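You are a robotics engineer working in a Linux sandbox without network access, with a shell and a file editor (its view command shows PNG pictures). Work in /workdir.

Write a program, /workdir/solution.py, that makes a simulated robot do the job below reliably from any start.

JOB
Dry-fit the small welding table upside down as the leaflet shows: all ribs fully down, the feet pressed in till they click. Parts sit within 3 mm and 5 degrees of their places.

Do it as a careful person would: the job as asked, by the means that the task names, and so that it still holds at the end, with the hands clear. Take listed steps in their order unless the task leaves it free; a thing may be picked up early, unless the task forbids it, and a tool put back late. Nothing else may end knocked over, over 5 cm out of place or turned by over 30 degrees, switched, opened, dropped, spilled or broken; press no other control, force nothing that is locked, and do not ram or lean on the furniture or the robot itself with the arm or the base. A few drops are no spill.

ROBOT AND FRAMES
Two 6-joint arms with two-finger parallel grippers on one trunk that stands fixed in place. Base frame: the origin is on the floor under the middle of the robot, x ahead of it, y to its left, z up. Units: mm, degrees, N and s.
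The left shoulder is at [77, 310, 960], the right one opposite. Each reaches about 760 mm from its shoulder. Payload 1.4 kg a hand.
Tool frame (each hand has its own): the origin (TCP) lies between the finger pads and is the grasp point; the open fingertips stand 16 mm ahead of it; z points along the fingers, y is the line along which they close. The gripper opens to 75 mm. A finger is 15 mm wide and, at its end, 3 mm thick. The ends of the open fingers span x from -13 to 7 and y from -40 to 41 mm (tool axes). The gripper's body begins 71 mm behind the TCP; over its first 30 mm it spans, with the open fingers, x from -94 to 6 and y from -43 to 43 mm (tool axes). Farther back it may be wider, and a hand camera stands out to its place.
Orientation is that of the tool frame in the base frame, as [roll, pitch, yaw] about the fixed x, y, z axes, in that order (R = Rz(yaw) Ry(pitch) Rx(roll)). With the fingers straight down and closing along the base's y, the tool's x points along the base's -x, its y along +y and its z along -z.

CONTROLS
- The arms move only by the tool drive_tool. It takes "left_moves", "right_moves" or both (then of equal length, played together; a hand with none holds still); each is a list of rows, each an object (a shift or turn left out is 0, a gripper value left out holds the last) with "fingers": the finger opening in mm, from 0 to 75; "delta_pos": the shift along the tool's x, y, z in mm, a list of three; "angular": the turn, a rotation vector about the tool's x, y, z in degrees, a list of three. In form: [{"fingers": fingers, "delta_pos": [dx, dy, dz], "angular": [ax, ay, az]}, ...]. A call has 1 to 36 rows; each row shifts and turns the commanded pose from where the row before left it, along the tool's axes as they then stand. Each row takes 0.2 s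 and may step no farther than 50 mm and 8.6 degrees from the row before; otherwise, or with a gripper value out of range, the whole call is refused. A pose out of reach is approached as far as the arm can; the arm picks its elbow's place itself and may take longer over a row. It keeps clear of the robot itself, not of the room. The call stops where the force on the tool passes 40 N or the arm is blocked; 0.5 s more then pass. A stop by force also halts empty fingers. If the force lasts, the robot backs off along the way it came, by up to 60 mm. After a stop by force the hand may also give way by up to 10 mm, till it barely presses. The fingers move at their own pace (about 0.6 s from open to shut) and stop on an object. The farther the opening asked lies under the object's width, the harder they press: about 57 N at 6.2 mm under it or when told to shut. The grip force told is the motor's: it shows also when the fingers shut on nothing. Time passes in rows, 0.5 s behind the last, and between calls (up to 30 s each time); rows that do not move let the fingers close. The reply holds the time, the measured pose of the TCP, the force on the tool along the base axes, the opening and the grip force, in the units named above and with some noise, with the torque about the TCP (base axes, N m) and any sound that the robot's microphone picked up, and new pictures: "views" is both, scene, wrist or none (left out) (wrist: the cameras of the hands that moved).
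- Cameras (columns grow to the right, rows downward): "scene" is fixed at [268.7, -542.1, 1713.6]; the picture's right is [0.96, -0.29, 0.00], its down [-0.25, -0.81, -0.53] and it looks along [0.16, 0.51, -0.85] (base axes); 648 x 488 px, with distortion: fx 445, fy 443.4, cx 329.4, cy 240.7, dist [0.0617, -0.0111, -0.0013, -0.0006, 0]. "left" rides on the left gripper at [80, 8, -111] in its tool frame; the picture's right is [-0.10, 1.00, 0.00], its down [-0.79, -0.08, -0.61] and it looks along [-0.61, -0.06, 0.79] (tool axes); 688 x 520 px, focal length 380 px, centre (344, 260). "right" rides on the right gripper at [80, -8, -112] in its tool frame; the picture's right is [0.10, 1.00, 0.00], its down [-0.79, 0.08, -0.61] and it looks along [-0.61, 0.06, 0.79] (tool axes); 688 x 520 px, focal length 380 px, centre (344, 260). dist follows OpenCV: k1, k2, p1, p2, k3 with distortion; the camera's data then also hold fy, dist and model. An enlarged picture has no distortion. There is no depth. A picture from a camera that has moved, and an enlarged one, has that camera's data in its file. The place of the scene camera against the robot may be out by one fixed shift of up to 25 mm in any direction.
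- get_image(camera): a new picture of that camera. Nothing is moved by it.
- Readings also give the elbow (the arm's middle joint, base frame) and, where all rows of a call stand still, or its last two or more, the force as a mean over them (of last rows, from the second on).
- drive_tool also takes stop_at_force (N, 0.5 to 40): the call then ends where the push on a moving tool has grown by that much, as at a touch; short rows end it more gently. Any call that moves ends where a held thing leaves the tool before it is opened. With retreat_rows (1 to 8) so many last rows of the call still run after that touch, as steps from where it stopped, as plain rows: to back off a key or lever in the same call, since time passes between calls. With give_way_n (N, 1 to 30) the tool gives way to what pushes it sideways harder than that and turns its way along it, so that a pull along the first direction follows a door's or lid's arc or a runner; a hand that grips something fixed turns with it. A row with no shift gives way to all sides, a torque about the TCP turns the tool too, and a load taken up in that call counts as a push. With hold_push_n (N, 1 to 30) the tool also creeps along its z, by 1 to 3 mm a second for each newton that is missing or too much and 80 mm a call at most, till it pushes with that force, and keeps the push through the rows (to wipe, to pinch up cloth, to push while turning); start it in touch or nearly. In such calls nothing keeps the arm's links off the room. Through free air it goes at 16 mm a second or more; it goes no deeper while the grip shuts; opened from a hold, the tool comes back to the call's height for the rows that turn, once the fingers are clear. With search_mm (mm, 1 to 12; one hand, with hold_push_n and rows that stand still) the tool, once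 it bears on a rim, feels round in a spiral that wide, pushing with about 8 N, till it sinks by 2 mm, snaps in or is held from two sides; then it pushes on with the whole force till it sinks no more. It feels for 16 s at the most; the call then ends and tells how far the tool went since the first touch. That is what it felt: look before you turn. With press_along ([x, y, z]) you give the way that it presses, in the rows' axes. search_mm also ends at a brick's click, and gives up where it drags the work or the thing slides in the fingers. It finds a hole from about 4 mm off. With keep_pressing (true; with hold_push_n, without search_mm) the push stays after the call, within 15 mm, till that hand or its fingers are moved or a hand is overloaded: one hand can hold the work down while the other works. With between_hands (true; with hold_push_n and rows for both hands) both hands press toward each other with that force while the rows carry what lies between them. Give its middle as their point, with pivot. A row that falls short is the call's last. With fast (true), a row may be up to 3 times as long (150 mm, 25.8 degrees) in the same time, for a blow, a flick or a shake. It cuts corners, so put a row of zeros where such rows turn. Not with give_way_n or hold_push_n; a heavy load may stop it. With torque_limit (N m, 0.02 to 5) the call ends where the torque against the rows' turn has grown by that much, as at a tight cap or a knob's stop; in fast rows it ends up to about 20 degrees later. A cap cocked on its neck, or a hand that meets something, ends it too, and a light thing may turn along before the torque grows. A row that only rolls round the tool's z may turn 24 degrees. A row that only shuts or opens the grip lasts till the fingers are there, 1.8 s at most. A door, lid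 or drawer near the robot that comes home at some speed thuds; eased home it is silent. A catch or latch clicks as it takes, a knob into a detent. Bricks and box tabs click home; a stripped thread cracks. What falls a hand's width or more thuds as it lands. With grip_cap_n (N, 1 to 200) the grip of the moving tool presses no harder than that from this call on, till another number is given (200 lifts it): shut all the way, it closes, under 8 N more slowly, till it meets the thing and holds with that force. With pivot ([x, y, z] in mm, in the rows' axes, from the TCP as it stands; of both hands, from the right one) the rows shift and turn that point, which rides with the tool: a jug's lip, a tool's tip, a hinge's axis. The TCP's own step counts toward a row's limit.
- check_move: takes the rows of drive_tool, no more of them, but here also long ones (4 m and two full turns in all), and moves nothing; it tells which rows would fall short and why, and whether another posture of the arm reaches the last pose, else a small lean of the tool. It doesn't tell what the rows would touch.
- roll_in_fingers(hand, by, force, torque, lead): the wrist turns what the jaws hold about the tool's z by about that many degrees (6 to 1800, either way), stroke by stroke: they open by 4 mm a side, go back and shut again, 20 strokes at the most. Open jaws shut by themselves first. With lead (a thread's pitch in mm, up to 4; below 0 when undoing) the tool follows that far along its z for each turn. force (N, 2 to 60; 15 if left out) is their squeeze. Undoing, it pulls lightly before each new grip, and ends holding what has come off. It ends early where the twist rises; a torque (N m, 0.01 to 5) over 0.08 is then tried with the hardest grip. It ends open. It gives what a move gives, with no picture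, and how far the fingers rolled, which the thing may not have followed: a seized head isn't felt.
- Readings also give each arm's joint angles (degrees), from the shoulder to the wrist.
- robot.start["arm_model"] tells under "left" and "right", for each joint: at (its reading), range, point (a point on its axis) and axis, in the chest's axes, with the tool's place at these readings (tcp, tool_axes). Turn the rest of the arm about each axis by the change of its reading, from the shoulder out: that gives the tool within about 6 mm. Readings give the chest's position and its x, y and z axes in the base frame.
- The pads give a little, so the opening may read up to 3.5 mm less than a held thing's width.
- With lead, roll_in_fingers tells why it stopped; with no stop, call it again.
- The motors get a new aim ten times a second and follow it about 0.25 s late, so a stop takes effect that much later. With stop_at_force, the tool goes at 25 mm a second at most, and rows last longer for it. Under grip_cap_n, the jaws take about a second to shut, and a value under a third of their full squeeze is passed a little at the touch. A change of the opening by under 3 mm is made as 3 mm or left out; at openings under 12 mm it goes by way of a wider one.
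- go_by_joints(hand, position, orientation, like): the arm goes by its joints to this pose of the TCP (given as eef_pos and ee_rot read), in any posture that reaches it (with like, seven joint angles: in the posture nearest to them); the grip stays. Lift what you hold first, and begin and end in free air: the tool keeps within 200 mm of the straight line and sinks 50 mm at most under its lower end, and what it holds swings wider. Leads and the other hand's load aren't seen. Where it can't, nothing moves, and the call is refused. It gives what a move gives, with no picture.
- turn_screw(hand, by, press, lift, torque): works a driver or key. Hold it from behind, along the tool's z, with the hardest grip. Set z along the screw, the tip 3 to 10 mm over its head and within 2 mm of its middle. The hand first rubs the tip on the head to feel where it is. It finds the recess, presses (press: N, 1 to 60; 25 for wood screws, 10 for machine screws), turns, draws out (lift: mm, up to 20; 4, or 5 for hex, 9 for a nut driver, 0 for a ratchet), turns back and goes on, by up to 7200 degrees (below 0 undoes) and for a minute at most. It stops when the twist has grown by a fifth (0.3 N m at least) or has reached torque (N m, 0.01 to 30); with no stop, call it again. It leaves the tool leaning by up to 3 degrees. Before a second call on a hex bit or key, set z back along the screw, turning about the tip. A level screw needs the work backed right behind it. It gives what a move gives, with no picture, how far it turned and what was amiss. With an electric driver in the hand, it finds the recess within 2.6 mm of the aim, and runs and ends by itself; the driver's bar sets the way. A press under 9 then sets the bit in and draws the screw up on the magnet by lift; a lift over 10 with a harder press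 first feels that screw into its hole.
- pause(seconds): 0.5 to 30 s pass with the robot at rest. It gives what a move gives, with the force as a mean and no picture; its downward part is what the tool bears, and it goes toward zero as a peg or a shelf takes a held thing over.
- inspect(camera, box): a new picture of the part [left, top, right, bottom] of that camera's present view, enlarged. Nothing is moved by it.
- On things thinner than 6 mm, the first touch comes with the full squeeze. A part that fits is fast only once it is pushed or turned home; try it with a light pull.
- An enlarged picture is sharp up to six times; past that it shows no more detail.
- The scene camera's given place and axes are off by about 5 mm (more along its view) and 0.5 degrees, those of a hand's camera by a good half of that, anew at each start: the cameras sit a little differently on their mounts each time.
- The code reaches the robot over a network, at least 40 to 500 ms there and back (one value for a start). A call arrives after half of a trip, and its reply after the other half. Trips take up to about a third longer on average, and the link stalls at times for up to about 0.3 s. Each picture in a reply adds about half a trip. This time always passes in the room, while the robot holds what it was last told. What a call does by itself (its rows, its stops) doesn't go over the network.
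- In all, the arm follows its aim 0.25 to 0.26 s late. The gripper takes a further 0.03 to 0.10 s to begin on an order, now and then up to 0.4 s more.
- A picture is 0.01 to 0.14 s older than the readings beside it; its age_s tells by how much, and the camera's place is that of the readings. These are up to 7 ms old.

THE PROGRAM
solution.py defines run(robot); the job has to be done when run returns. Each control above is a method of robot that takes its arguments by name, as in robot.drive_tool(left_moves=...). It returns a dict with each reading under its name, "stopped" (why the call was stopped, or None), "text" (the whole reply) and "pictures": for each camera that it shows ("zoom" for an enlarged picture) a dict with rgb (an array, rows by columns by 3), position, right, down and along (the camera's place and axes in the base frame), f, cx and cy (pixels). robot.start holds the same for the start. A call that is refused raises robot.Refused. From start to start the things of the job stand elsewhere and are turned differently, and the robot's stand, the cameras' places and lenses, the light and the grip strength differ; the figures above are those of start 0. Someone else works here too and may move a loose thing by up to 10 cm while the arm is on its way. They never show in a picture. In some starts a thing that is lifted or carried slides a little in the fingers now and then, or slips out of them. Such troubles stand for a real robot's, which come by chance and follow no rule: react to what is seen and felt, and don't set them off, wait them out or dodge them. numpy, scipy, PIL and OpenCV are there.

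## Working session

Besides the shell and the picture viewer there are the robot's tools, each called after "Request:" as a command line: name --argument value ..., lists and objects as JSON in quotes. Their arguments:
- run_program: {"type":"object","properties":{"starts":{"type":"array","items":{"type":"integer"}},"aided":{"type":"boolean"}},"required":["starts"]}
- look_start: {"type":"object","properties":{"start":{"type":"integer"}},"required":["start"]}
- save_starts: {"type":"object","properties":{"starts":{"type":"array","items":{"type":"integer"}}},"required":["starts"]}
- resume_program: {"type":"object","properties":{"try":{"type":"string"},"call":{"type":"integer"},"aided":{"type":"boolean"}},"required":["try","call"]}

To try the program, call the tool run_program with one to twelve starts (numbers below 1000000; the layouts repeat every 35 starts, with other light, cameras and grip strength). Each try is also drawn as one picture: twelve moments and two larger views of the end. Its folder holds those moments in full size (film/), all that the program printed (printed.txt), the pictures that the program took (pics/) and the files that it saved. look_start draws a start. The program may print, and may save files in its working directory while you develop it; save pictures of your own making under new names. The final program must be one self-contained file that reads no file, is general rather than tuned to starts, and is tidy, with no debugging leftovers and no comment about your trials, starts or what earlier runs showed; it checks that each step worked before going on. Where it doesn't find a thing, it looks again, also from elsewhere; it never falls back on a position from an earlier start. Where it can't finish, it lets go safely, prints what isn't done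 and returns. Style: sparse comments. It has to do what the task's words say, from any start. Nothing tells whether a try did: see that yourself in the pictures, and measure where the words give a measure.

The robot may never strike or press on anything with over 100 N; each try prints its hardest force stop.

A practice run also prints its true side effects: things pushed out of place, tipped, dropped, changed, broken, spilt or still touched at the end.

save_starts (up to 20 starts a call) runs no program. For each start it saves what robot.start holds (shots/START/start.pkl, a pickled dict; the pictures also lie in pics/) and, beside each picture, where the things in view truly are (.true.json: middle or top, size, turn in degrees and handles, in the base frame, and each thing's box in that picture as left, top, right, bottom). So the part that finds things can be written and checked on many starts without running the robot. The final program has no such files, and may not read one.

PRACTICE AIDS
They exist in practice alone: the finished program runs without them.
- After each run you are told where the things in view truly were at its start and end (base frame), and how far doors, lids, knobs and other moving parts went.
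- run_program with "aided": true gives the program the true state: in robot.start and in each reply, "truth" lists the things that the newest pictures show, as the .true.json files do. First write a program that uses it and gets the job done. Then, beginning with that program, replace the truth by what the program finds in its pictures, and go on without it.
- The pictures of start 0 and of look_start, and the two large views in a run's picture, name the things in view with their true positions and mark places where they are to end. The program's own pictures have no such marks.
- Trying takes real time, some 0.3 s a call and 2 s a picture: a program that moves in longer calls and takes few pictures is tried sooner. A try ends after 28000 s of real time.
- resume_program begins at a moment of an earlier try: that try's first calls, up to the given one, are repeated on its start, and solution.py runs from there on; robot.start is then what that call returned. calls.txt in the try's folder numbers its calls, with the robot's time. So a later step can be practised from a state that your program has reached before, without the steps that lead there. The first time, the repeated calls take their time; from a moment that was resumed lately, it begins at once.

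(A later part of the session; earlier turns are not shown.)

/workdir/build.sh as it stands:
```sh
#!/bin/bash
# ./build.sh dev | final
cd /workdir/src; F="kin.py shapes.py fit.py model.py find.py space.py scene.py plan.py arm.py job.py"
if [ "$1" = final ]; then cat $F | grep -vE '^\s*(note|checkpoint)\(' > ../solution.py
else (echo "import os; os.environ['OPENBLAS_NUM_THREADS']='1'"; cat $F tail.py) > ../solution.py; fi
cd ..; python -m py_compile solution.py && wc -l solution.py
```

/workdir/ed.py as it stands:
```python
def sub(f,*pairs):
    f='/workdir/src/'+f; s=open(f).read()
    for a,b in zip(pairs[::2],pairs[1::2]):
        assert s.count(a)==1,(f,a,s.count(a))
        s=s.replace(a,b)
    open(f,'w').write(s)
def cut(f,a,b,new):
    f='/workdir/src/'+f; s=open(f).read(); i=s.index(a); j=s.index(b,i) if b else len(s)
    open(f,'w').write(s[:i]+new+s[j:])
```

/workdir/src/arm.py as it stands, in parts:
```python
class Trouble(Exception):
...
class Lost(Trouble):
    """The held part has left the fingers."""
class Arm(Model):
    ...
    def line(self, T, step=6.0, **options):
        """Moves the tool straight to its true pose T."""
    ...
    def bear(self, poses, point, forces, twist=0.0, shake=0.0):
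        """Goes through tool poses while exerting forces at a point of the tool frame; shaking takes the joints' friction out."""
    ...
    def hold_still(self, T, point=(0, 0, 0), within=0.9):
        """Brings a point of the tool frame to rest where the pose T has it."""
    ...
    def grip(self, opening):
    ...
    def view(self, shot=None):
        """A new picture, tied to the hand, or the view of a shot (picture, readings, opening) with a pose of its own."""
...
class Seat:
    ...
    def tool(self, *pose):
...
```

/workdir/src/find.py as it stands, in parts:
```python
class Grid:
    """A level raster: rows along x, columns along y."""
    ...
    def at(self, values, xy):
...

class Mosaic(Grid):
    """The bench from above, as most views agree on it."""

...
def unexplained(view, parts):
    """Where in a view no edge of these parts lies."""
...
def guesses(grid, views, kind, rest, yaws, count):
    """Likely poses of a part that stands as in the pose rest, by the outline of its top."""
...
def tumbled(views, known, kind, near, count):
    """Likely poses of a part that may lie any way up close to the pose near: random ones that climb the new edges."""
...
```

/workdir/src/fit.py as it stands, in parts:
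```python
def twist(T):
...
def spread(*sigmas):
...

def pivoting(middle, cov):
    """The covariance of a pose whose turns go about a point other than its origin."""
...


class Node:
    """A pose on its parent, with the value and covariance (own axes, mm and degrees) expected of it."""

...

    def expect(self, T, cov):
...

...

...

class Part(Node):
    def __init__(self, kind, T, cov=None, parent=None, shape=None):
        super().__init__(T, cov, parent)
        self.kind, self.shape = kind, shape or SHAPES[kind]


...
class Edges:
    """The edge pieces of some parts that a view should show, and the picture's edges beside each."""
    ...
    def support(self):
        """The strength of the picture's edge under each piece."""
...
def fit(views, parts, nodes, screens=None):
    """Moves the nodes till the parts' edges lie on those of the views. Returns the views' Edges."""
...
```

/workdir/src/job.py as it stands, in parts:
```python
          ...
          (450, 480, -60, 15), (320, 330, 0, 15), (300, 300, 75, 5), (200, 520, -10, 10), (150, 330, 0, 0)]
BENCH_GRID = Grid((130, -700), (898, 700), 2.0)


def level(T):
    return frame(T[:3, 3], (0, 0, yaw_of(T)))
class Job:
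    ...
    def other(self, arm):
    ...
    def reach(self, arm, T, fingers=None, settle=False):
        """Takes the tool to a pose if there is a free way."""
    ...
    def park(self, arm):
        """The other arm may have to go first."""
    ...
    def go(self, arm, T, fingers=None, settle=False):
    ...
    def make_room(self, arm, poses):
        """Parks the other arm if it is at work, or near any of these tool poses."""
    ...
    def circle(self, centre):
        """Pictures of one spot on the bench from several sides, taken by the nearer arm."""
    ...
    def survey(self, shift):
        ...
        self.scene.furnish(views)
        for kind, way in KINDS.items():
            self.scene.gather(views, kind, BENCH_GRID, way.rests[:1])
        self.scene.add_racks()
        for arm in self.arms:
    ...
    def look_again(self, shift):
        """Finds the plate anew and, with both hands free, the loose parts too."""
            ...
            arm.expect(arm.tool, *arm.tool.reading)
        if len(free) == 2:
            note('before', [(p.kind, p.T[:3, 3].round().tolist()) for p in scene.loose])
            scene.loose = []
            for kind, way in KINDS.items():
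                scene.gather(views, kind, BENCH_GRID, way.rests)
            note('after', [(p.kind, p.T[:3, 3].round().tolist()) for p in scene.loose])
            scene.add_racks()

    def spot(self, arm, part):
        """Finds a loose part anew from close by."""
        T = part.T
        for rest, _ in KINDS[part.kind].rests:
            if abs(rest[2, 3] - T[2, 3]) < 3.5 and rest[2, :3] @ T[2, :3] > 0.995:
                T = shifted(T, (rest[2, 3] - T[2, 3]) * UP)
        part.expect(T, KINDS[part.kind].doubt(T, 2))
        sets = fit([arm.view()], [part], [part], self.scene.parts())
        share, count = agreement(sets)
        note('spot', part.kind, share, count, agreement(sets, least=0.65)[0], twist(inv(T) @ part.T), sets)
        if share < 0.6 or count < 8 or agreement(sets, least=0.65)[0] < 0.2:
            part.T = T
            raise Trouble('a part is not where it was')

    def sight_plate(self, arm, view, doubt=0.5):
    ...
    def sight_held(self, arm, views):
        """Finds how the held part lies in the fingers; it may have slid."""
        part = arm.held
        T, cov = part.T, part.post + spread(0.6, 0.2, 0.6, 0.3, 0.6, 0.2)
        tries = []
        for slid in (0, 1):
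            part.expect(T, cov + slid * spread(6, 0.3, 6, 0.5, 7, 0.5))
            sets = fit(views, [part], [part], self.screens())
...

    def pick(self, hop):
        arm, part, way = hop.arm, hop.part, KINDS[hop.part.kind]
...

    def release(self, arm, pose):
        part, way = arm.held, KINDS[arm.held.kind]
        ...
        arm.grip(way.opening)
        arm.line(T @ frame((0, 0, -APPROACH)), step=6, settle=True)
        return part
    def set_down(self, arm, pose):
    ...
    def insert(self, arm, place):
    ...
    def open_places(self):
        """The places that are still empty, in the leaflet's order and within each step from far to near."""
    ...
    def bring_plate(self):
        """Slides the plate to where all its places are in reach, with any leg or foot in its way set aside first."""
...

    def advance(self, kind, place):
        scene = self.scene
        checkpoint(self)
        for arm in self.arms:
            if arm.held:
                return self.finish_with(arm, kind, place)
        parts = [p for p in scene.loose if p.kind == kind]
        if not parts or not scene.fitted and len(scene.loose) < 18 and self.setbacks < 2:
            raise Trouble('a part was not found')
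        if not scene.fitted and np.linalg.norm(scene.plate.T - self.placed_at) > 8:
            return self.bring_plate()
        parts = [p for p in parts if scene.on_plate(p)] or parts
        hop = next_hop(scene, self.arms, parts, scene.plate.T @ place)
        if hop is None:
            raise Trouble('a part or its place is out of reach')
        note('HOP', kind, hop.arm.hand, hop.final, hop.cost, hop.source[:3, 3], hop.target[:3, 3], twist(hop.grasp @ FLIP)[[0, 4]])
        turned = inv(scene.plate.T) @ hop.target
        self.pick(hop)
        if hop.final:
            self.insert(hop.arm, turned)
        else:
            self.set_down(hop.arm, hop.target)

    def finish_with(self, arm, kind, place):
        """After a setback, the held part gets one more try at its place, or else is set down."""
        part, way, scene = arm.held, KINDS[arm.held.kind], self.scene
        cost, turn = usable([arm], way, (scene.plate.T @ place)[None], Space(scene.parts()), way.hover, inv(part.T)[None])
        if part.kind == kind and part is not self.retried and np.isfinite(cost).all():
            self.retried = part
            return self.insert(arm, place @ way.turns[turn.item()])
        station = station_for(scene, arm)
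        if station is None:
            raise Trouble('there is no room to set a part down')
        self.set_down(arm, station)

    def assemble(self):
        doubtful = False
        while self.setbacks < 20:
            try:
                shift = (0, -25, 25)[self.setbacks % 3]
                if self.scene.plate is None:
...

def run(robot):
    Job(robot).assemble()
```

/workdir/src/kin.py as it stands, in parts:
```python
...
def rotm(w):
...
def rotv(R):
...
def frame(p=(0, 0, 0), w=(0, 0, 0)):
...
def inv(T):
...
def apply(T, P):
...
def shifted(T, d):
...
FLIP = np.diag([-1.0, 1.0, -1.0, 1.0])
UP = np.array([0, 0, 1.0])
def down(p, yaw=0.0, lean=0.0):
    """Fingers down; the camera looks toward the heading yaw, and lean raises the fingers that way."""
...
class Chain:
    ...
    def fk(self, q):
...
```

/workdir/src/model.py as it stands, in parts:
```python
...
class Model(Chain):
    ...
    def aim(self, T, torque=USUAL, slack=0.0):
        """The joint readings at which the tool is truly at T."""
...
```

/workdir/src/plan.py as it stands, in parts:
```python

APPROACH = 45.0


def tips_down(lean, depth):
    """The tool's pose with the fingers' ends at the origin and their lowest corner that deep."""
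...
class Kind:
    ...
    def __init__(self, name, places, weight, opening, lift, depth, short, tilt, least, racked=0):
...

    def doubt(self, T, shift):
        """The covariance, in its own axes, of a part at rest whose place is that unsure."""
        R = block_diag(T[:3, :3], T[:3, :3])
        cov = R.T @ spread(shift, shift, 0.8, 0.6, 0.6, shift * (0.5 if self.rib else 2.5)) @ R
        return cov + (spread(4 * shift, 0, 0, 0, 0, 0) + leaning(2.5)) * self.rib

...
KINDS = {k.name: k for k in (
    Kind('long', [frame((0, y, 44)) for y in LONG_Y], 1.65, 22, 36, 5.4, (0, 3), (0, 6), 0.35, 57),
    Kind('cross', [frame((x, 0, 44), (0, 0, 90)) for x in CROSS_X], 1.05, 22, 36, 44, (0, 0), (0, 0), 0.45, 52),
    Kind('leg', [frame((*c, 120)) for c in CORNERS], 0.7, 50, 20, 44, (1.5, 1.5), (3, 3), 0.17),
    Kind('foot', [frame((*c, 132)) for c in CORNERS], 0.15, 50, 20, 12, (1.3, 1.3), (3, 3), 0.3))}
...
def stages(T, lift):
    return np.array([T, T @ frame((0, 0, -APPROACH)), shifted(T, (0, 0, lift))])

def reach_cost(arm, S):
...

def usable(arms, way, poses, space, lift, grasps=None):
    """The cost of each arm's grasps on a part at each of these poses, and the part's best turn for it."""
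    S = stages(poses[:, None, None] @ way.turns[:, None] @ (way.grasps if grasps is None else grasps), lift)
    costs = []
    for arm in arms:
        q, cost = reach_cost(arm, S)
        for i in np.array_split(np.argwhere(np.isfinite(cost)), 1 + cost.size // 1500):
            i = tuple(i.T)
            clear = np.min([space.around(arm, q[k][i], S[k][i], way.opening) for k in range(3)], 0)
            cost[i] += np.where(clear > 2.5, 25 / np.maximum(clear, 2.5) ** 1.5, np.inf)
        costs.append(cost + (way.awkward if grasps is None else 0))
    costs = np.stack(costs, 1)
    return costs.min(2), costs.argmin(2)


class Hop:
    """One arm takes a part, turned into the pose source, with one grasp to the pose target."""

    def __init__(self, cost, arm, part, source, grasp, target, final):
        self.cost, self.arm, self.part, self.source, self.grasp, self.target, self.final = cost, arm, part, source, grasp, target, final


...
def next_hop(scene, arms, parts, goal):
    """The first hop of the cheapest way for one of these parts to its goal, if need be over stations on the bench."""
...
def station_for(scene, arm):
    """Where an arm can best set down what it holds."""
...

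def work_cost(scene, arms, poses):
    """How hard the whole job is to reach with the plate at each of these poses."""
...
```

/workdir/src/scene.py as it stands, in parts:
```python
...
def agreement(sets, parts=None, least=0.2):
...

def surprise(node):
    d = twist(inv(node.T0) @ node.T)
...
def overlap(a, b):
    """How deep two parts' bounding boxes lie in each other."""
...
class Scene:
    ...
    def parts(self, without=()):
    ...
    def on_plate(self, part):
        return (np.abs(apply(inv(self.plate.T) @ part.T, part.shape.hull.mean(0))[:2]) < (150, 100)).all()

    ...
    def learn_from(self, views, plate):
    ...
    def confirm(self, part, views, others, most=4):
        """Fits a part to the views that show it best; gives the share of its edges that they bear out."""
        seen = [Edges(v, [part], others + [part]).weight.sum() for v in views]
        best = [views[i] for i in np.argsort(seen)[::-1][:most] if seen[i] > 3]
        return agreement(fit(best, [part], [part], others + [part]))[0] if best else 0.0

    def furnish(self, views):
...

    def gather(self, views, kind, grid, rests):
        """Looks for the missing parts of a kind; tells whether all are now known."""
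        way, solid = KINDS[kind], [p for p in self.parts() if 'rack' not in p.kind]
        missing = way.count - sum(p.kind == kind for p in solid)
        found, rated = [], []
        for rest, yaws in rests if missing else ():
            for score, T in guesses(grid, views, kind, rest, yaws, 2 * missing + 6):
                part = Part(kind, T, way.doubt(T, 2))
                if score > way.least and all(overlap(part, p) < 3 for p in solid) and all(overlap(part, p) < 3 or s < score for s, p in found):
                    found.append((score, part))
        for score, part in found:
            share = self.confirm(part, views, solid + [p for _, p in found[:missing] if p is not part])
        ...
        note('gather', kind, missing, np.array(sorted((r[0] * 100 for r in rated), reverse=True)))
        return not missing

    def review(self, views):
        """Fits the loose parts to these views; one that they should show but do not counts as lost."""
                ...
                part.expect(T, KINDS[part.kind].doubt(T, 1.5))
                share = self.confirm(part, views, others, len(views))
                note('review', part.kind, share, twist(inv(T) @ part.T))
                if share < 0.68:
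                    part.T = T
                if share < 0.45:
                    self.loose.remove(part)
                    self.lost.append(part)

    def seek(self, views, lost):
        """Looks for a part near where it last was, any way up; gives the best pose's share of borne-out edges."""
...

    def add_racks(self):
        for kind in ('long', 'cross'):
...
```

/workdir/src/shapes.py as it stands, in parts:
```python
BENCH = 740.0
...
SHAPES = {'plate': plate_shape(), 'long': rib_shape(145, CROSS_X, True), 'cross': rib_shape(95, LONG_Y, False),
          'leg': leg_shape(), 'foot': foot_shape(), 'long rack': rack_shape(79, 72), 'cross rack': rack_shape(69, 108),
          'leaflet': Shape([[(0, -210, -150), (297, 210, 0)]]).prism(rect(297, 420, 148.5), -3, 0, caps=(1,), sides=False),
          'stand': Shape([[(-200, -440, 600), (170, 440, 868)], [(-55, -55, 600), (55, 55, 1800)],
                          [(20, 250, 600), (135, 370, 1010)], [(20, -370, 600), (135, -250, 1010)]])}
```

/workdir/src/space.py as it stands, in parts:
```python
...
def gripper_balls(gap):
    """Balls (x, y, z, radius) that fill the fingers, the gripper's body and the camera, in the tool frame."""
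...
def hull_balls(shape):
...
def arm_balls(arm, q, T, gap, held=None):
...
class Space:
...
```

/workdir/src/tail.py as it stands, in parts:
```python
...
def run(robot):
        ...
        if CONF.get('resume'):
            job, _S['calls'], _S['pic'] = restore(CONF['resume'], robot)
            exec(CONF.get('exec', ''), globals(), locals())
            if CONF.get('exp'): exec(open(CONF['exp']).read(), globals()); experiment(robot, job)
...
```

```bash
cd /workdir && cp -r src src_bak_0140 && cat > e1.py <<'E'
from ed import *
sub('plan.py',
'''    def doubt(self, T, shift):''',
'''    def odd_grasps(self):
        """For a part that has fallen over: grasps from each side, as the width they span, their poses and their costs."""
        body = np.array([2 * self.shape.hull[1, 0], self.width, 44 if self.rib else self.height])
        for R in Rot.create_group('O').as_matrix():
            length, width, height = np.abs(R.T) @ body
            if max(width, height) < 50:
                face = frame((0, 0, -body[2] / 2), rotv(R)) @ frame((0, 0, height / 2))
                ways = [(u, lean, depth) for u in ((0, -14, 14, -28, 28, -42, 42) if length > 50 else (0,))
                        for lean in (-20, -5, 10, 25, 35, 45) for depth in (4.6, 9, 18) if min(height - 1, 8) < depth < height + 5]
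                yield (width, np.array([face @ frame((u, 0, 0)) @ tips_down(lean, depth) for u, lean, depth in ways]),
                       np.array([(u / 14) ** 2 + (lean / 22) ** 2 + 40 / depth for u, lean, depth in ways]))

    def regular(self, grasp):
        """Whether a part that is held so can be put in its place."""
        return min(np.linalg.norm(rotv(inv(grasp) @ turn @ g)) for turn in self.turns for g in self.grasps) < 20

    def doubt(self, T, shift):''',
'''def usable(arms, way, poses, space, lift, grasps=None):
    """The cost of each arm's grasps on a part at each of these poses, and the part's best turn for it."""
    S = stages(poses[:, None, None] @ way.turns[:, None] @ (way.grasps if grasps is None else grasps), lift)
    costs = []
    for arm in arms:
        q, cost = reach_cost(arm, S)
        for i in np.array_split(np.argwhere(np.isfinite(cost)), 1 + cost.size // 1500):
            i = tuple(i.T)
            clear = np.min([space.around(arm, q[k][i], S[k][i], way.opening) for k in range(3)], 0)
            cost[i] += np.where(clear > 2.5, 25 / np.maximum(clear, 2.5) ** 1.5, np.inf)
        costs.append(cost + (way.awkward if grasps is None else 0))
    costs = np.stack(costs, 1)
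    return costs.min(2), costs.argmin(2)
''',
'''def grasp_cost(arm, S, space, opening, floor=BENCH):
    q, cost = reach_cost(arm, S)
    for i in np.array_split(np.argwhere(np.isfinite(cost)), 1 + cost.size // 1500):
        i = tuple(i.T)
        clear = np.min([space.around(arm, q[k][i], S[k][i], opening, floor=floor) for k in range(len(S))], 0)
        cost[i] += np.where(clear > 2.5, 25 / np.maximum(clear, 2.5) ** 1.5, np.inf)
    return cost


def usable(arms, way, poses, space, lift, grasps=None):
    """The cost of each arm's grasps on a part at each of these poses, and the part's best turn for it."""
    S = stages(poses[:, None, None] @ way.turns[:, None] @ (way.grasps if grasps is None else grasps), lift)
    costs = np.stack([grasp_cost(arm, S, space, way.opening) + (way.awkward if grasps is None else 0) for arm in arms], 1)
    return costs.min(2), costs.argmin(2)
''',
'''def work_cost(''',
'''def meeting(scene, giver, taker, way, grip, width):
    """Where a part that one arm holds can best be taken by the other: its pose and the new grasp, or None."""
    def hand(T, gap):
        balls = gripper_balls(round(gap))
        return apply(T, balls[:, :3]), balls[:, 3]

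    grasps, awkward = (way.turns[:, None] @ way.grasps).reshape(-1, 4, 4), np.tile(way.awkward, len(way.turns))
    backs = [frame((0, 0, -APPROACH * k)) for k in (0, 0.5, 1)]
    apart = np.min([Space([], hand(grip, width)).clearance(*hand(grasps @ back, way.opening), -1000) for back in backs]
                   + [Space([], hand(grip @ back, width + ODD_PLAY)).clearance(*hand(grasps, way.width), -1000) for back in backs], 0)
    grasps, awkward = grasps[apart > -3], (awkward + 40 / np.maximum(apart + 5, 1))[apart > -3]
    rng = np.random.default_rng(0)
    poses = np.tile(np.eye(4), (12000, 1, 1))
    poses[:, :3, :3] = Rot.from_quat(rng.normal(size=(len(poses), 4))).as_matrix()
    poses[:, :3, 3] = rng.uniform((300, -130, 920), (450, 130, 1060), (len(poses), 3))
    given = reach_cost(giver, np.array([poses @ grip @ back for back in backs[::2]]))[1]
    poses, given = poses[given < 6], given[given < 6]
    cost = reach_cost(taker, np.array([poses[:, None] @ grasps @ back for back in backs[::2]]))[1] + given[:, None] + awkward
    space = Space(scene.parts())
    for i, g in zip(*np.unravel_index(np.argsort(cost, None)[:300], cost.shape)):
        A, B = (np.array([poses[i] @ G @ back for back in backs[::2]]) for G in (grip, grasps[g]))
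        qa, qb = giver.aim(A), taker.aim(B)
        held = (way.shape, inv(grip))
        (Pa, ra), (Pb, rb) = arm_balls(giver, qa[0], A[0], width, held), arm_balls(taker, qb, B, way.opening)
        clear = min(space.around(giver, qa, A, width, held).min(), space.around(taker, qb, B, way.opening).min(),
                    Space([], (Pa[-10:], ra[-10:])).clearance(Pb, rb).min(), Space([], (Pa, ra)).clearance(Pb[:, -10:], rb[-10:]).min())
        if np.isfinite(cost[i, g]) and clear > 25 and Space([], (Pa, ra)).clearance(Pb[1:], rb)[0] > 2:
            note('meeting', cost[i, g], poses[i, :3, 3], (poses[i] @ grip)[:3, 2] * 10, (poses[i] @ grasps[g])[:3, 2] * 10)
            return poses[i], grasps[g]


def rescue_hop(scene, arms, part):
    """A hop that takes up a fallen part any way it can be had, so that the other arm can take it over."""
    way, space, options = KINDS[part.kind], Space(scene.parts([part]), exact=True), []
    for width, grasps, awkward in way.odd_grasps():
        for arm in arms:
            cost = grasp_cost(arm, stages(part.T @ grasps, way.lift), space, width + ODD_PLAY, BENCH - 3) + awkward
            options += [Hop(c, arm, part, part.T, g, None, False, width) for c, g in zip(cost, grasps) if np.isfinite(c)]
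    for hop in sorted(options, key=lambda h: h.cost)[:10]:
        if meeting(scene, hop.arm, arms[hop.arm is arms[0]], way, hop.grasp, hop.width):
            return hop


def work_cost(''',
'''    def __init__(self, cost, arm, part, source, grasp, target, final):
        self.cost, self.arm, self.part, self.source, self.grasp, self.target, self.final = cost, arm, part, source, grasp, target, final
''',
'''    def __init__(self, cost, arm, part, source, grasp, target, final, width=None):
        self.cost, self.arm, self.part, self.source, self.grasp, self.target, self.final = cost, arm, part, source, grasp, target, final
        self.width, self.opening = (width, round(width + ODD_PLAY)) if width else (KINDS[part.kind].width, KINDS[part.kind].opening)
''',
'APPROACH = 45.0\n','APPROACH = 45.0\nODD_PLAY = 14\n')
E
python e1.py; cat seekA.txt seekB.txt
```

```text
28 3 0 long gain 433 share 0.94 count 884 [445. 278. 773.] tilt 0 []
28 12 0 long gain 109 share 0.79 count 878 [449. 300. 773.] tilt 4 []
```

```bash
cd /workdir && grep -l 'not where it was' runs/*/log.txt; for f in $(grep -l 'not where it was' runs/*/log.txt); do grep -B3 -A8 'not where it was' $f | cut -c1-260; done; ls runs/027_start39; cat seekA.txt seekB.txt
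```

```text
runs/026_start3/log.txt
runs/027_start44/log.txt
runs/028_start2/log.txt
runs/029_start14/log.txt
runs/029_start21/log.txt
554 1420 go left 57 18.64
555 1425 go right 41 28.40
557 1432 spot foot 0.15 50.72 0.05 [0.5 0.3 0.7 0.1 0.0 -2.7] #176
557 1432 TROUBLE Trouble('a part is not where it was') 4
557 1432 go left 2 40.00
558 1433 go right 30 28.74
605 1516 find plate [8.5 8.5 6.4 5.3 6.1] [0.6 -0.0 -0.0 -0.0 0.0 -0.2]
605 1516 before [('foot', [272.0, -395.0, 764.0]), ('foot', [245.0, 90.0, 765.0]), ('foot', [233.0, -319.0, 763.0]), ('foot', [266.0, -175.0, 764.0])]
605 1516 gather long 0 []
605 1516 gather cross 0 []
605 1516 gather leg 0 []
605 1516 gather foot 0 [25.1 25.0 24.1 20.4 15.4 14.4 13.5 13.0 12.5 11.2 10.9]
440 1131 go left 48 19.24
441 1136 go right 37 21.71
443 1143 spot foot 0.36 41.51 0.00 [-1.3 0.3 -0.3 -0.1 0.1 -1.4] #149
443 1143 TROUBLE Trouble('a part is not where it was') 4
443 1143 go left 2 40.00
444 1144 go right 68 21.11
491 1230 find plate [6.3 6.3 5.4 4.9 4.4] [1.2 -0.1 -0.0 0.0 0.0 -0.2]
491 1230 before [('foot', [271.0, -49.0, 764.0]), ('foot', [321.0, -407.0, 764.0]), ('foot', [241.0, -244.0, 764.0]), ('foot', [509.0, -432.0, 763.0])]
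491 1230 gather long 0 []
491 1230 gather cross 0 []
491 1230 gather leg 0 []
491 1230 gather foot 0 [25.7 25.1 24.9 24.1 18.8 15.6 14.1 12.3 12.2 12.2 11.4 10.8 10.6]
140 393 DROP foot 45 50 [229.4 -460.8 804.1]
140 393 go right 35 31.11
143 404 spot foot 0.21 42.00 0.00 [0.2 1.3 0.2 0.1 -0.1 2.5] #51
143 404 TROUBLE Trouble('a part is not where it was')
143 404 go left 2 40.00
144 405 go right 28 30.49
145 408 END cpu 18.28
120 309 DROP leg 38 43 [625.9 232.0 928.8]
120 309 go left 49 23.69
122 317 spot long 0.33 68.57 0.02 [0.2 -0.5 -0.1 -0.9 0.3 0.4] #44
122 317 TROUBLE Trouble('a part is not where it was')
122 317 go left 37 40.00
123 321 go right 52 21.78
125 329 spot cross 0.64 100.05 0.36 [-1.8 -3.3 -0.0 1.5 0.0 -0.8] #45
126 333   still [-0.5 -0.5 -2.1] [-0.2 1.7 2.5 -3.0 1.0 0.6]
127 338 at grasp [-4.6 0.5 21.8 0.3 0.7 0.2]
128 340 gripped 0.00 [-3.9 4.3 22.0 1.2 0.6 0.2]
130 343 TROUBLE Trouble('the grip missed')
130 343 go right 54 17.71
--
153 415 DROP foot 47 52 [379.6 -341.8 810.4]
153 415 go right 33 19.39
155 424 spot cross 0.38 53.65 0.19 [-0.7 -1.0 -0.3 3.4 -0.2 -1.4] #53
155 424 TROUBLE Trouble('a part is not where it was')
155 424 go right 40 19.00
156 428 go left 42 23.68
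158 435 spot long 0.43 84.27 0.12 [0.3 -0.9 -0.1 -0.8 -0.1 -1.0] #54
158 435 TROUBLE Trouble('a part is not where it was')
158 435 go left 37 17.29
160 442 spot leg 1.00 86.63 0.94 [0.6 0.1 -0.4 -0.4 -0.1 0.6] #55
161 446   still [-1.0 0.3 -0.6] [1.1 0.1 1.2 0.4 -0.1 0.2]
162 452 at grasp [-1.0 0.4 -0.9 -0.2 0.0 0.2]
163 453 gripped 29.60 [-1.0 0.3 -1.0 -0.2 0.1 0.1]
165 456 go left 7 20.78
167 459 go right 2 40.00
168 460 go left 22 23.98
50 102 gather foot 0 [26.6 25.4 23.8 23.3]
50 102 go right 26 36.50
52 119 spot foot 0.43 42.63 0.00 [0.8 1.4 -0.5 -0.2 -0.1 -1.2] #23
52 119 TROUBLE Trouble('a part is not where it was')
52 119 go right 22 34.27
54 127 spot foot 0.86 41.48 0.86 [0.8 0.3 -1.4 0.0 -0.3 -0.6] #24
55 132   still [-0.7 0.4 -0.4] [0.4 0.0 1.1 -0.3 -0.9 0.8]
56 137 at grasp [-2.0 -0.1 -1.2 -0.1 0.4 0.1]
57 139 gripped 28.80 [-1.8 0.0 -1.1 -0.1 0.3 0.1]
59 142 go right 56 40.00
61 149 go left 3 40.00
62 151 go right 47 40.00
--
222 694 go left 35 40.00
223 700 go right 26 36.51
225 707 spot foot 0.46 50.43 0.00 [-1.1 1.8 0.1 -0.2 0.0 -2.5] #74
225 707 TROUBLE Trouble('a part is not where it was')
225 707 go left 2 40.00
226 708 go right 27 35.72
227 711 END cpu 23.65
calls.txt
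ck
events.pkl
film
film.png
log.txt
ov
pics
printed.txt
solution.py
28 3 0 long gain 433 share 0.94 count 884 [445. 278. 773.] tilt 0 []
28 3 1 cross gain 267 share 0.92 count 501 [ 462. -335.  777.] tilt 61 []
28 3 2 leg gain 169 share 0.87 count 272 [428. 383. 803.] tilt 1 []
28 12 0 long gain 109 share 0.79 count 878 [449. 300. 773.] tilt 4 []
28 12 1 cross gain 226 share 0.94 count 461 [ 552. -321.  771.] tilt 0 []
28 12 2 leg gain 147 share 0.77 count 306 [500. 394. 755.] tilt 91 ['leg']
```

```bash
cd /workdir && cat > e2.py <<'E'
from ed import *
cut('fit.py','def pivoting(','class Node','''def pivoting(T, cov):
    """The covariance of a pose that varies along the axes and about the origin of a frame T fixed in it."""
    A = np.eye(6)
    A[:3, 3:] = np.radians(np.cross(np.eye(3), T[:3, 3]))
    A = A @ block_diag(T[:3, :3], T[:3, :3])
    return A @ cov @ A.T


''')
sub('fit.py','''        self.kind, self.shape = kind, shape or SHAPES[kind]
''','''        self.kind, self.shape, self.searches = kind, shape or SHAPES[kind], 0

    @property
    def middle(self):
        return apply(self.world, self.shape.hull.mean(0))
''')
sub('plan.py','''        R = block_diag(T[:3, :3], T[:3, :3])
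        cov = R.T @ spread(shift, shift, 0.8, 0.6, 0.6, shift * (0.5 if self.rib else 2.5)) @ R
''','''        cov = pivoting(frame(self.shape.hull.mean(0), -rotv(T)), spread(shift, shift, 0.8, 0.6, 0.6, shift * (0.5 if self.rib else 2.5)))
''',
'ODD_PLAY = 14\n','ODD_PLAY = 14\nBACK = frame((0, 0, -APPROACH))\n',
'T @ frame((0, 0, -APPROACH)), shifted','T @ BACK, shifted')
sub('scene.py','''(np.abs(apply(inv(self.plate.T) @ part.T, part.shape.hull.mean(0))[:2]) < (150, 100)).all()''','''(np.abs(apply(inv(self.plate.T), part.middle)[:2]) < (150, 100)).all()''',
'''        seen = [Edges(v, [part], others + [part]).weight.sum() for v in views]
        best = [views[i] for i in np.argsort(seen)[::-1][:most] if seen[i] > 3]
        return agreement(fit(best, [part], [part], others + [part]))[0] if best else 0.0
''','''        parts = [part] + [p for p in others if p.parent is part]
        views = showing(views, parts, others + [part], most)
        return agreement(fit(views, parts, [part], others + [part]))[0] if views else 0.0
''',
'''def surprise(''','''def showing(views, parts, screens, most):
    """The views that show most of these parts."""
    seen = [Edges(v, parts, screens).weight.sum() for v in views]
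    return [views[i] for i in np.argsort(seen)[::-1][:most] if seen[i] > 3]


def surprise(''',
'''    def gather(self, views, kind, grid, rests):
        """Looks for the missing parts of a kind; tells whether all are now known."""
        way, solid = KINDS[kind], [p for p in self.parts() if 'rack' not in p.kind]
        missing = way.count - sum(p.kind == kind for p in solid)
        found, rated = [], []
        for rest, yaws in rests if missing else ():
            for score, T in guesses(grid, views, kind, rest, yaws, 2 * missing + 6):
                part = Part(kind, T, way.doubt(T, 2))
                if score > way.least and all(overlap(part, p) < 3 for p in solid) and all(overlap(part, p) < 3 or s < score for s, p in found):
                    found.append((score, part))
''','''    def gather(self, views, kind):
        """Looks for those parts of a kind that have not been seen yet."""
        way, solid = KINDS[kind], [p for p in self.parts() if 'rack' not in p.kind]
        missing = way.count - sum(p.kind == kind for p in solid + self.lost)
        found, rated = [], []
        for score, T in guesses(BENCH_GRID, views, kind, *way.rests[0], 2 * missing + 6) if missing else ():
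            part = Part(kind, T, way.doubt(T, 2))
            if score > way.least and all(overlap(part, p) < 3 for p in solid + [p for _, p in found]):
                found.append((score, part))
''',
'''        return not missing

''','''
    def lose(self, part):
        self.loose = [p for p in self.loose if p is not part]
        part.T, part.parent, part.searches = part.world, None, 0
        self.lost.append(part)

''',
'''                share = self.confirm(part, views, others, len(views))
''','''                share = self.confirm(part, views, others, 6)
''',
'''                    self.loose.remove(part)
                    self.lost.append(part)
''','''                    self.lose(part)
''')
cut('scene.py','    def seek(','    def add_racks','''    def seek(self, views, lost, near):
        """Looks for a lost part, upright anywhere in view or any way up close to the pose near."""
        known, shape, rng = self.parts(), lost.shape, np.random.default_rng(0)
        fresh = {view: unexplained(view, known) for view in views}
        middle, size = frame(shape.hull.mean(0)), np.ptp(shape.hull, axis=0)
        swing = np.array([np.degrees(5 / np.delete(size, i).max()) for i in range(3)])
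        space = Space([p for p in known if p.kind != 'leaflet'], exact=True)

        def rated(T):
            """How much more of the pictures a pose explains, and the share and number of its edges."""
            part = Part(lost.kind, T, pivoting(middle, spread(2.5, 2.5, 2.5, *swing)))
            best = showing(views, [part], known + [part], 6) if len(views) > 6 else views
            sets, gain = fit(best or views[:1], [part], [part], known + [part]), 0
            for edges in sets:
                new = fresh[edges.view][tuple(edges.uv[:, ::-1].astype(int).T)]
                gain += edges.weight @ np.minimum(2.2 * edges.support() - 1.1, new)
            sunk = space.clearance(apply(part.T, shape.pieces[:, :3])[:, None], np.zeros(1), BENCH - 2) < -1
            return gain - 10 * sunk.sum(), *agreement(sets), part.T

        starts = tumbled(showing(views, [Part('plate', near)], [], 6) or views, known, lost.kind, near, 40)
        starts += [T for rest in KINDS[lost.kind].rests for _, T in guesses(BENCH_GRID, views, lost.kind, *rest, 10)]
        found = [rated(T) for T in starts]
        flips = [frame(w=90 * n * axis) for axis in np.eye(3) for n in ((1, 2, 3) if lost.kind == 'foot' else (2,))]
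        for _ in range(3):
            for *_, T in sorted(found, key=lambda f: -f[0])[:3]:
                moves = flips + [frame(rng.normal(size=3) * 4, rng.normal(size=3) * swing * 2) for _ in range(6)]
                found += [rated(T @ middle @ move @ inv(middle)) for move in moves]
        gain, share, count, T = max(found, key=lambda f: f[0])
        note('SEEK', lost.kind, gain, share, count, apply(T, middle[:3, 3]), np.degrees(np.arccos(T[2, 2])))
        if share > 0.64 and (gain > 30 or count > 450):
            lost.T = T @ middle @ FLIP @ inv(middle) if lost.kind == 'leg' and T[2, 2] < 0 else T
            self.lost.remove(lost)
            self.loose.append(lost)
        return gain, share, count, T

''')
sub('find.py','class Mosaic(Grid):','BENCH_GRID = Grid((130, -700), (898, 700), 2.0)\n\n\nclass Mosaic(Grid):')
sub('job.py','BENCH_GRID = Grid((130, -700), (898, 700), 2.0)\n','',
'''        for kind, way in KINDS.items():
            self.scene.gather(views, kind, BENCH_GRID, way.rests[:1])
''','''        for kind in KINDS:
            self.scene.gather(views, kind)
''',
'''        if len(free) == 2:
            note('before', [(p.kind, p.T[:3, 3].round().tolist()) for p in scene.loose])
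            scene.loose = []
            for kind, way in KINDS.items():
                scene.gather(views, kind, BENCH_GRID, way.rests)
            note('after', [(p.kind, p.T[:3, 3].round().tolist()) for p in scene.loose])
            scene.add_racks()
''','''        if len(free) == 2:
            scene.review(views)
            for part in list(scene.lost):
                scene.seek(views, part, part.T)
            for kind in KINDS:
                scene.gather(views, kind)
            scene.add_racks()

    def search(self, part):
        """Looks for a lost part from close by: where it last was, and on later searches round that place."""
        scene, n = self.scene, part.searches
        near = shifted(part.T, rotm((0, 0, 137 * n)) @ (-100 * (n > 0), 0, 0))
        part.searches += 1
        views = self.circle(apply(near, part.shape.hull.mean(0)))
        if not views:
            raise Trouble('a part was not found')
        scene.learn_from(views, scene.plate)
        scene.review(views)
        scene.seek(views, part, near)
        if part in scene.lost and n % 3 == 1:
            raise Trouble('a part was not found')
''',
'''            part.T = T
            raise Trouble('a part is not where it was')
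''','''            part.T = T
            raise Lost(part)
''',
'''        T, cov = part.T, part.post + spread(0.6, 0.2, 0.6, 0.3, 0.6, 0.2)
''','''        T, cov = part.T, part.post + pivoting(inv(part.T), spread(0.6, 0.2, 0.6, 0.3, 0.6, 0.2))
''',
'cov + slid * spread(6, 0.3, 6, 0.5, 7, 0.5))','cov + slid * pivoting(inv(T), spread(6, 0.3, 6, 0.5, 7, 0.5)))',
'T @ frame((0, 0, -APPROACH)), step=6','T @ BACK, step=6')
cut('job.py','    def pick(','    def release(','''    def take(self, hop):
        """From a pose short of the grasp, closes the fingers on a part."""
        arm, part, way = hop.arm, hop.part, KINDS[hop.part.kind]
        T, tips = hop.source @ hop.grasp, (1, 0, 16)
        arm.hold_still(T @ BACK, within=2)
        arm.line(T, step=5, settle=True)
        if apply(T, tips)[2] < BENCH + 4:
            arm.bear(np.array([T] * 5), tips, -1.5 * UP, 0, 0.5)
        note('at grasp', twist(inv(T) @ arm.tool.T))
        arm.grip(0)
        note('gripped', arm.gap, twist(inv(T) @ arm.tool.T))
        if not max(0.85 * hop.width - 5, 1) < arm.gap < 1.1 * hop.width + 2:
            arm.grip(hop.opening)
            arm.line(T @ BACK)
            raise Trouble('the grip missed')
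        off = twist(inv(arm.tool.T) @ T)
        square = way.regular(hop.grasp) and way.rib
        part.parent, arm.held, arm.load = arm.tool, part, way.weight
        part.expect(frame(off[:3] * (1, 0, 1), off[3:] * (0, 1, 0)) @ inv(hop.grasp),
                    pivoting(hop.grasp, spread(1.2, 0.6, 1.1, 0.7, 1.2, 0.6 if square else 2)))

    def pick(self, hop):
        arm, part, way = hop.arm, hop.part, KINDS[hop.part.kind]
        part.T = hop.source
        self.make_room(arm, [T @ hop.grasp for T in (hop.source, hop.target) if T is not None][:2 - hop.final])
        self.go(arm, part.T @ hop.grasp @ BACK, hop.opening, settle=True)
        self.spot(arm, part)
        if way.rib and part.T[2, 2] > 0.975 and abs(part.T[2, 0]) < 0.05:
            part.T = level(part.T)
        hop.source = part.T
        self.take(hop)
        self.scene.loose.remove(part)
        arm.line(shifted(hop.source @ hop.grasp, way.lift * UP), step=5)

    def hand_over(self, giver):
        """Passes a part to the other hand, which takes it by its top."""
        taker, part, way = self.other(giver), giver.held, KINDS[giver.held.kind]
        self.park(taker)
        self.sight_held(giver, [giver.view()])
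        width = giver.gap + 1
        plan = meeting(self.scene, giver, taker, way, inv(part.T), width)
        if plan is None:
            return self.lay_down(giver)
        pose, grasp = plan
        self.go(giver, pose @ inv(part.T), settle=True)
        self.sight_held(giver, [giver.view()])
        if not self.reach(taker, part.world @ grasp @ BACK, way.opening, settle=True):
            return self.lay_down(giver)
        seen = Part(part.kind, part.world, pivoting(frame(part.shape.hull.mean(0)), spread(3, 3, 3, 1, 1, 1)))
        sets = fit([taker.view()], [seen], [seen])
        note('offered', agreement(sets), twist(inv(part.world) @ seen.T), sets)
        self.take(Hop(0, taker, part, seen.T if agreement(sets)[0] > 0.55 else part.world, grasp, None, False))
        giver.held, giver.load = None, 0.0
        giver.grip(round(width + ODD_PLAY))
        giver.line(giver.tool.T @ BACK)
        self.park(giver)
        self.sight_held(taker, [taker.view()])

    def lay_down(self, arm):
        """Puts the held part on the bare bench, any way up."""
        part = arm.held
        for T in lay_bys(self.scene, arm):
            if self.reach(arm, shifted(T, 30 * UP)):
                arm.line(T, step=4, settle=True)
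                self.scene.lose(part)
                arm.held, arm.load = None, 0.0
                arm.grip(min(round(arm.gap) + 20, 75))
                arm.line(shifted(T, 50 * UP))
                return
        raise Trouble('there is no room to set a part down')

''')
cut('job.py','    def advance(','def run(','''    def advance(self, kind, place):
        scene = self.scene
        checkpoint(self)
        for arm in self.arms:
            if arm.held:
                return self.finish_with(arm, kind, place)
        for part in scene.lost:
            if not part.searches:
                return self.search(part)
        if not scene.fitted and len(scene.loose + scene.lost) < 18 and self.setbacks < 2:
            raise Trouble('a part was not found')
        if not scene.fitted and np.linalg.norm(scene.plate.T - self.placed_at) > 8:
            return self.bring_plate()
        hop = self.choose(kind, scene.plate.T @ place)
        if hop is None:
            for part in scene.lost:
                if part.kind == kind and part.searches < 12:
                    return self.search(part)
            raise Trouble('a part or its place is out of reach')
        note('HOP', kind, hop.arm.hand, hop.final, hop.cost, hop.source[:3, 3], hop.target is not None and hop.target[:3, 3], twist(hop.grasp @ FLIP)[[0, 4]], hop.width)
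        turned = inv(scene.plate.T) @ hop.target if hop.final else None
        self.pick(hop)
        if hop.final:
            self.insert(hop.arm, turned)
        elif hop.target is None:
            self.hand_over(hop.arm)
        else:
            self.set_down(hop.arm, hop.target)

    def choose(self, kind, goal):
        """The next hop. Parts that have fallen over or lie on the plate go first, as they may be in the way."""
        scene = self.scene
        parts = [p for p in scene.loose if p.kind == kind]
        for part in [p for p in parts if scene.on_plate(p) or p.T[2, 2] < 0.95]:
            hop = next_hop(scene, self.arms, [part], goal) or rescue_hop(scene, self.arms, part)
            if hop:
                return hop
        return next_hop(scene, self.arms, parts, goal) if parts else None

    def finish_with(self, arm, kind, place):
        """A part that is in the hand after a setback gets one more try at its place, or else is set down."""
        part, way, scene = arm.held, KINDS[arm.held.kind], self.scene
        if not way.regular(inv(part.T)):
            return self.hand_over(arm)
        cost, turn = usable([arm], way, (scene.plate.T @ place)[None], Space(scene.parts()), way.hover, inv(part.T)[None])
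        if part.kind == kind and part is not self.retried and cost.item() < 15:
            self.retried = part
            return self.insert(arm, place @ way.turns[turn.item()])
        station = station_for(scene, arm)
        return self.lay_down(arm) if station is None else self.set_down(arm, station)

    def assemble(self):
        doubtful = False
        while self.setbacks < 20:
            try:
                shift = (0, -25, 25)[self.setbacks % 3]
                if self.scene.plate is None:
                    self.survey(shift)
                elif doubtful:
                    self.look_again(shift)
                doubtful = False
                if not self.open_places():
                    break
                self.advance(*self.open_places()[0])
            except Lost as lost:
                note('TROUBLE', 'Lost', lost.args[0].kind, traceback.extract_tb(lost.__traceback__)[2].name)
                self.scene.lose(*lost.args)
                self.setbacks += 1
            except Trouble as trouble:
                note('TROUBLE', repr(trouble), traceback.extract_tb(trouble.__traceback__)[2:][:1])
                note(self.setbacks > CONF.get('most', 6) and 1 / 0)
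                self.setbacks, doubtful = self.setbacks + 1, True
        for arm in self.arms:
            self.park(arm)


''')
sub('plan.py','def meeting(','''def lay_bys(scene, arm):
    """Tool poses that have the held part just above the bare bench, the best first."""
    way, balls = KINDS[arm.held.kind], gripper_balls(round(arm.gap))
    body = apply(arm.held.T, hull_balls(way.shape)[:, :3])
    xy = Grid((210, -420), (640, 460), 40).xy.reshape(-1, 2)
    poses = np.array([down((*p, 0), yaw, lean) for p in xy for yaw in range(-90, 91, 45) for lean in (0, 20)])
    lowest = np.minimum(apply(poses, body)[..., 2].min(1) - 2.5, (apply(poses, balls[:, :3])[..., 2] - balls[:, 3]).min(1))
    poses = shifted(poses, np.outer(BENCH + 1 - lowest, UP))
    q, cost = reach_cost(arm, stages(poses, 30))
    clear = Space(scene.parts()).around(arm, q[0], poses, arm.gap + 20, (way.shape, arm.held.T), 0)
    cost += 100 / np.maximum(clear, 1) + 1000 * (scene.mosaic.at(scene.inside, apply(poses, body)).min(1) < 50)
    return [poses[i] for i in np.argsort(cost)[:5] if cost[i] < 100]


def meeting(''')
E
python e2.py && echo '{}' > conf.json && ./build.sh dev; cat seekA.txt seekB.txt
```

```text
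2265 solution.py
28 3 0 long gain 433 share 0.94 count 884 [445. 278. 773.] tilt 0 []
28 3 1 cross gain 267 share 0.92 count 501 [ 462. -335.  777.] tilt 61 []
28 3 2 leg gain 169 share 0.87 count 272 [428. 383. 803.] tilt 1 []
28 3 3 foot gain 55 share 0.72 count 192 [246.  89. 752.] tilt 1 ['foot']
28 5 0 long gain 234 share 0.88 count 832 [446. 294. 773.] tilt 0 []
28 5 1 cross gain 230 share 0.90 count 530 [ 573. -351.  770.] tilt 0 []
28 12 0 long gain 109 share 0.79 count 878 [449. 300. 773.] tilt 4 []
28 12 1 cross gain 226 share 0.94 count 461 [ 552. -321.  771.] tilt 0 []
28 12 2 leg gain 147 share 0.77 count 306 [500. 394. 755.] tilt 91 ['leg']
28 12 3 foot gain 86 share 0.76 count 198 [ 324. -480.  751.] tilt 3 []
28 12 4 foot gain 112 share 0.84 count 206 [ 660. -155.  750.] tilt 3 []
29 17 0 foot gain 3 share 0.92 count 74 [ 280. -518.  751.] tilt 4 []
```

```bash
cd /workdir && python - <<'E'
from ed import *
sub('tail.py',"""            job, _S['calls'], _S['pic'] = restore(CONF['resume'], robot)
""","""            job, _S['calls'], _S['pic'] = min((restore('/workdir/runs/' + p + '.pkl', robot) for p in CONF['resume']), key=lambda r: sum(np.abs(a.fk(a.q)[:3, 3] - robot.start[a.hand + '_eef_pos']).sum() for a in r[0].arms))
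""")
E
cat > src/exp_old.py <<'E'
def experiment(robot, job):
    sc = job.scene; sc.lost = []
    for p in sc.parts(): p.searches = 0
    sc.lose(Part(job.open_places()[0][0], level(job.busy.tool.T @ FLIP)))
    advance = job.advance; n = len(sc.fitted)
    def adv(*a):
        if not sc.lost and len(sc.fitted) > n and all(p.T[2, 2] > .95 for p in sc.loose): raise SystemError('done')
        advance(*a)
    Job.advance = lambda self, *a: adv(*a)
    job.assemble()
E
echo '{"resume":["027_start35/ck/298","027_start43/ck/230","027_start45/ck/523","027_start46/ck/394"],"exp":"/workdir/src/exp_old.py"}' > conf.json; ./build.sh dev; ls runs/027_start{35/ck/298,43/ck/230,45/ck/523,46/ck/394}.pkl; sed -n '296,300p' runs/027_start35/calls.txt | cut -c1-200; cat seekA.txt seekB.txt | wc -l
```

```text
2265 solution.py
runs/027_start35/ck/298.pkl
runs/027_start43/ck/230.pkl
runs/027_start45/ck/523.pkl
runs/027_start46/ck/394.pkl
296 712.0 s drive_tool
297 714.2 s drive_tool
298 715.0 s go_by_joints
299 719.8 s drive_tool
300 723.0 s drive_tool
16
```

Request:
resume_program --try "027_start35" --call 298

```text
start 35: the program ran to its end; ended at 943 s after 71 calls; force stops 0; side effects: none; picture: runs/030_start35/film.png
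truly, at the start (base frame, mm): slotted table plate middle [494.0, -7.0, 743.0], turned -159.0 degrees; long tabbed rib middle [504.0, 297.0, 773.0], turned -3.0 degrees; long tabbed rib middle [502.0, 261.0, 773.0], turned -3.0 degrees; long tabbed rib middle [500.0, 225.0, 773.0], turned -3.0 degrees; long tabbed rib middle [498.0, 189.0, 773.0], turned -3.0 degrees; short cross rib middle [567.0, -210.0, 770.0], turned -1.0 degrees; short cross rib middle [567.0, -246.0, 770.0], turned -1.0 degrees; short cross rib middle [566.0, -282.0, 770.0], turned -1.0 degrees; short cross rib middle [566.0, -318.0, 770.0], turned -1.0 degrees; short cross rib middle [566.0, -354.0, 770.0], turned -1.0 degrees; short cross rib middle [565.0, -390.0, 770.0], turned -1.0 degrees; square tube leg middle [540.0, 405.0, 800.0], turned -153.0 degrees; square tube leg middle [402.0, 399.0, 800.0], turned 58.0 degrees; square tube leg middle [448.0, 510.0, 800.0], turned 64.0 degrees; square tube leg middle [390.0, 496.0, 800.0], turned 113.0 degrees; push-in foot middle [343.0, -293.0, 752.0], turned -155.0 degrees
truly, at the end (base frame, mm): slotted table plate middle [436.0, -5.0, 743.0], turned 157.0 degrees; long tabbed rib middle [455.0, 41.0, 765.0], turned -23.0 degrees; long tabbed rib middle [469.0, 74.0, 765.0], turned -23.0 degrees; long tabbed rib middle [416.0, -50.0, 765.0], turned -23.0 degrees; long tabbed rib middle [402.0, -83.0, 765.0], turned -23.0 degrees; short cross rib middle [567.0, -210.0, 770.0], turned -1.0 degrees; short cross rib middle [560.0, -58.0, 768.0], turned 67.0 degrees; short cross rib middle [466.0, -18.0, 768.0], turned 67.0 degrees; short cross rib middle [405.0, 8.0, 768.0], turned 67.0 degrees; short cross rib middle [527.0, -44.0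, 768.0], turned 67.0 degrees; short cross rib middle [344.0, 34.0, 768.0], turned -113.0 degrees; square tube leg middle [540.0, 405.0, 800.0], turned -153.0 degrees; square tube leg middle [402.0, 399.0, 800.0], turned 58.0 degrees; square tube leg middle [448.0, 510.0, 800.0], turned 64.0 degrees; square tube leg middle [390.0, 496.0, 800.0], turned 113.0 degrees; push-in foot middle [343.0, -293.0, 752.0], turned -155.0 degrees
lambda>
  File "<string>", line 7, in adv
SystemError: done
```

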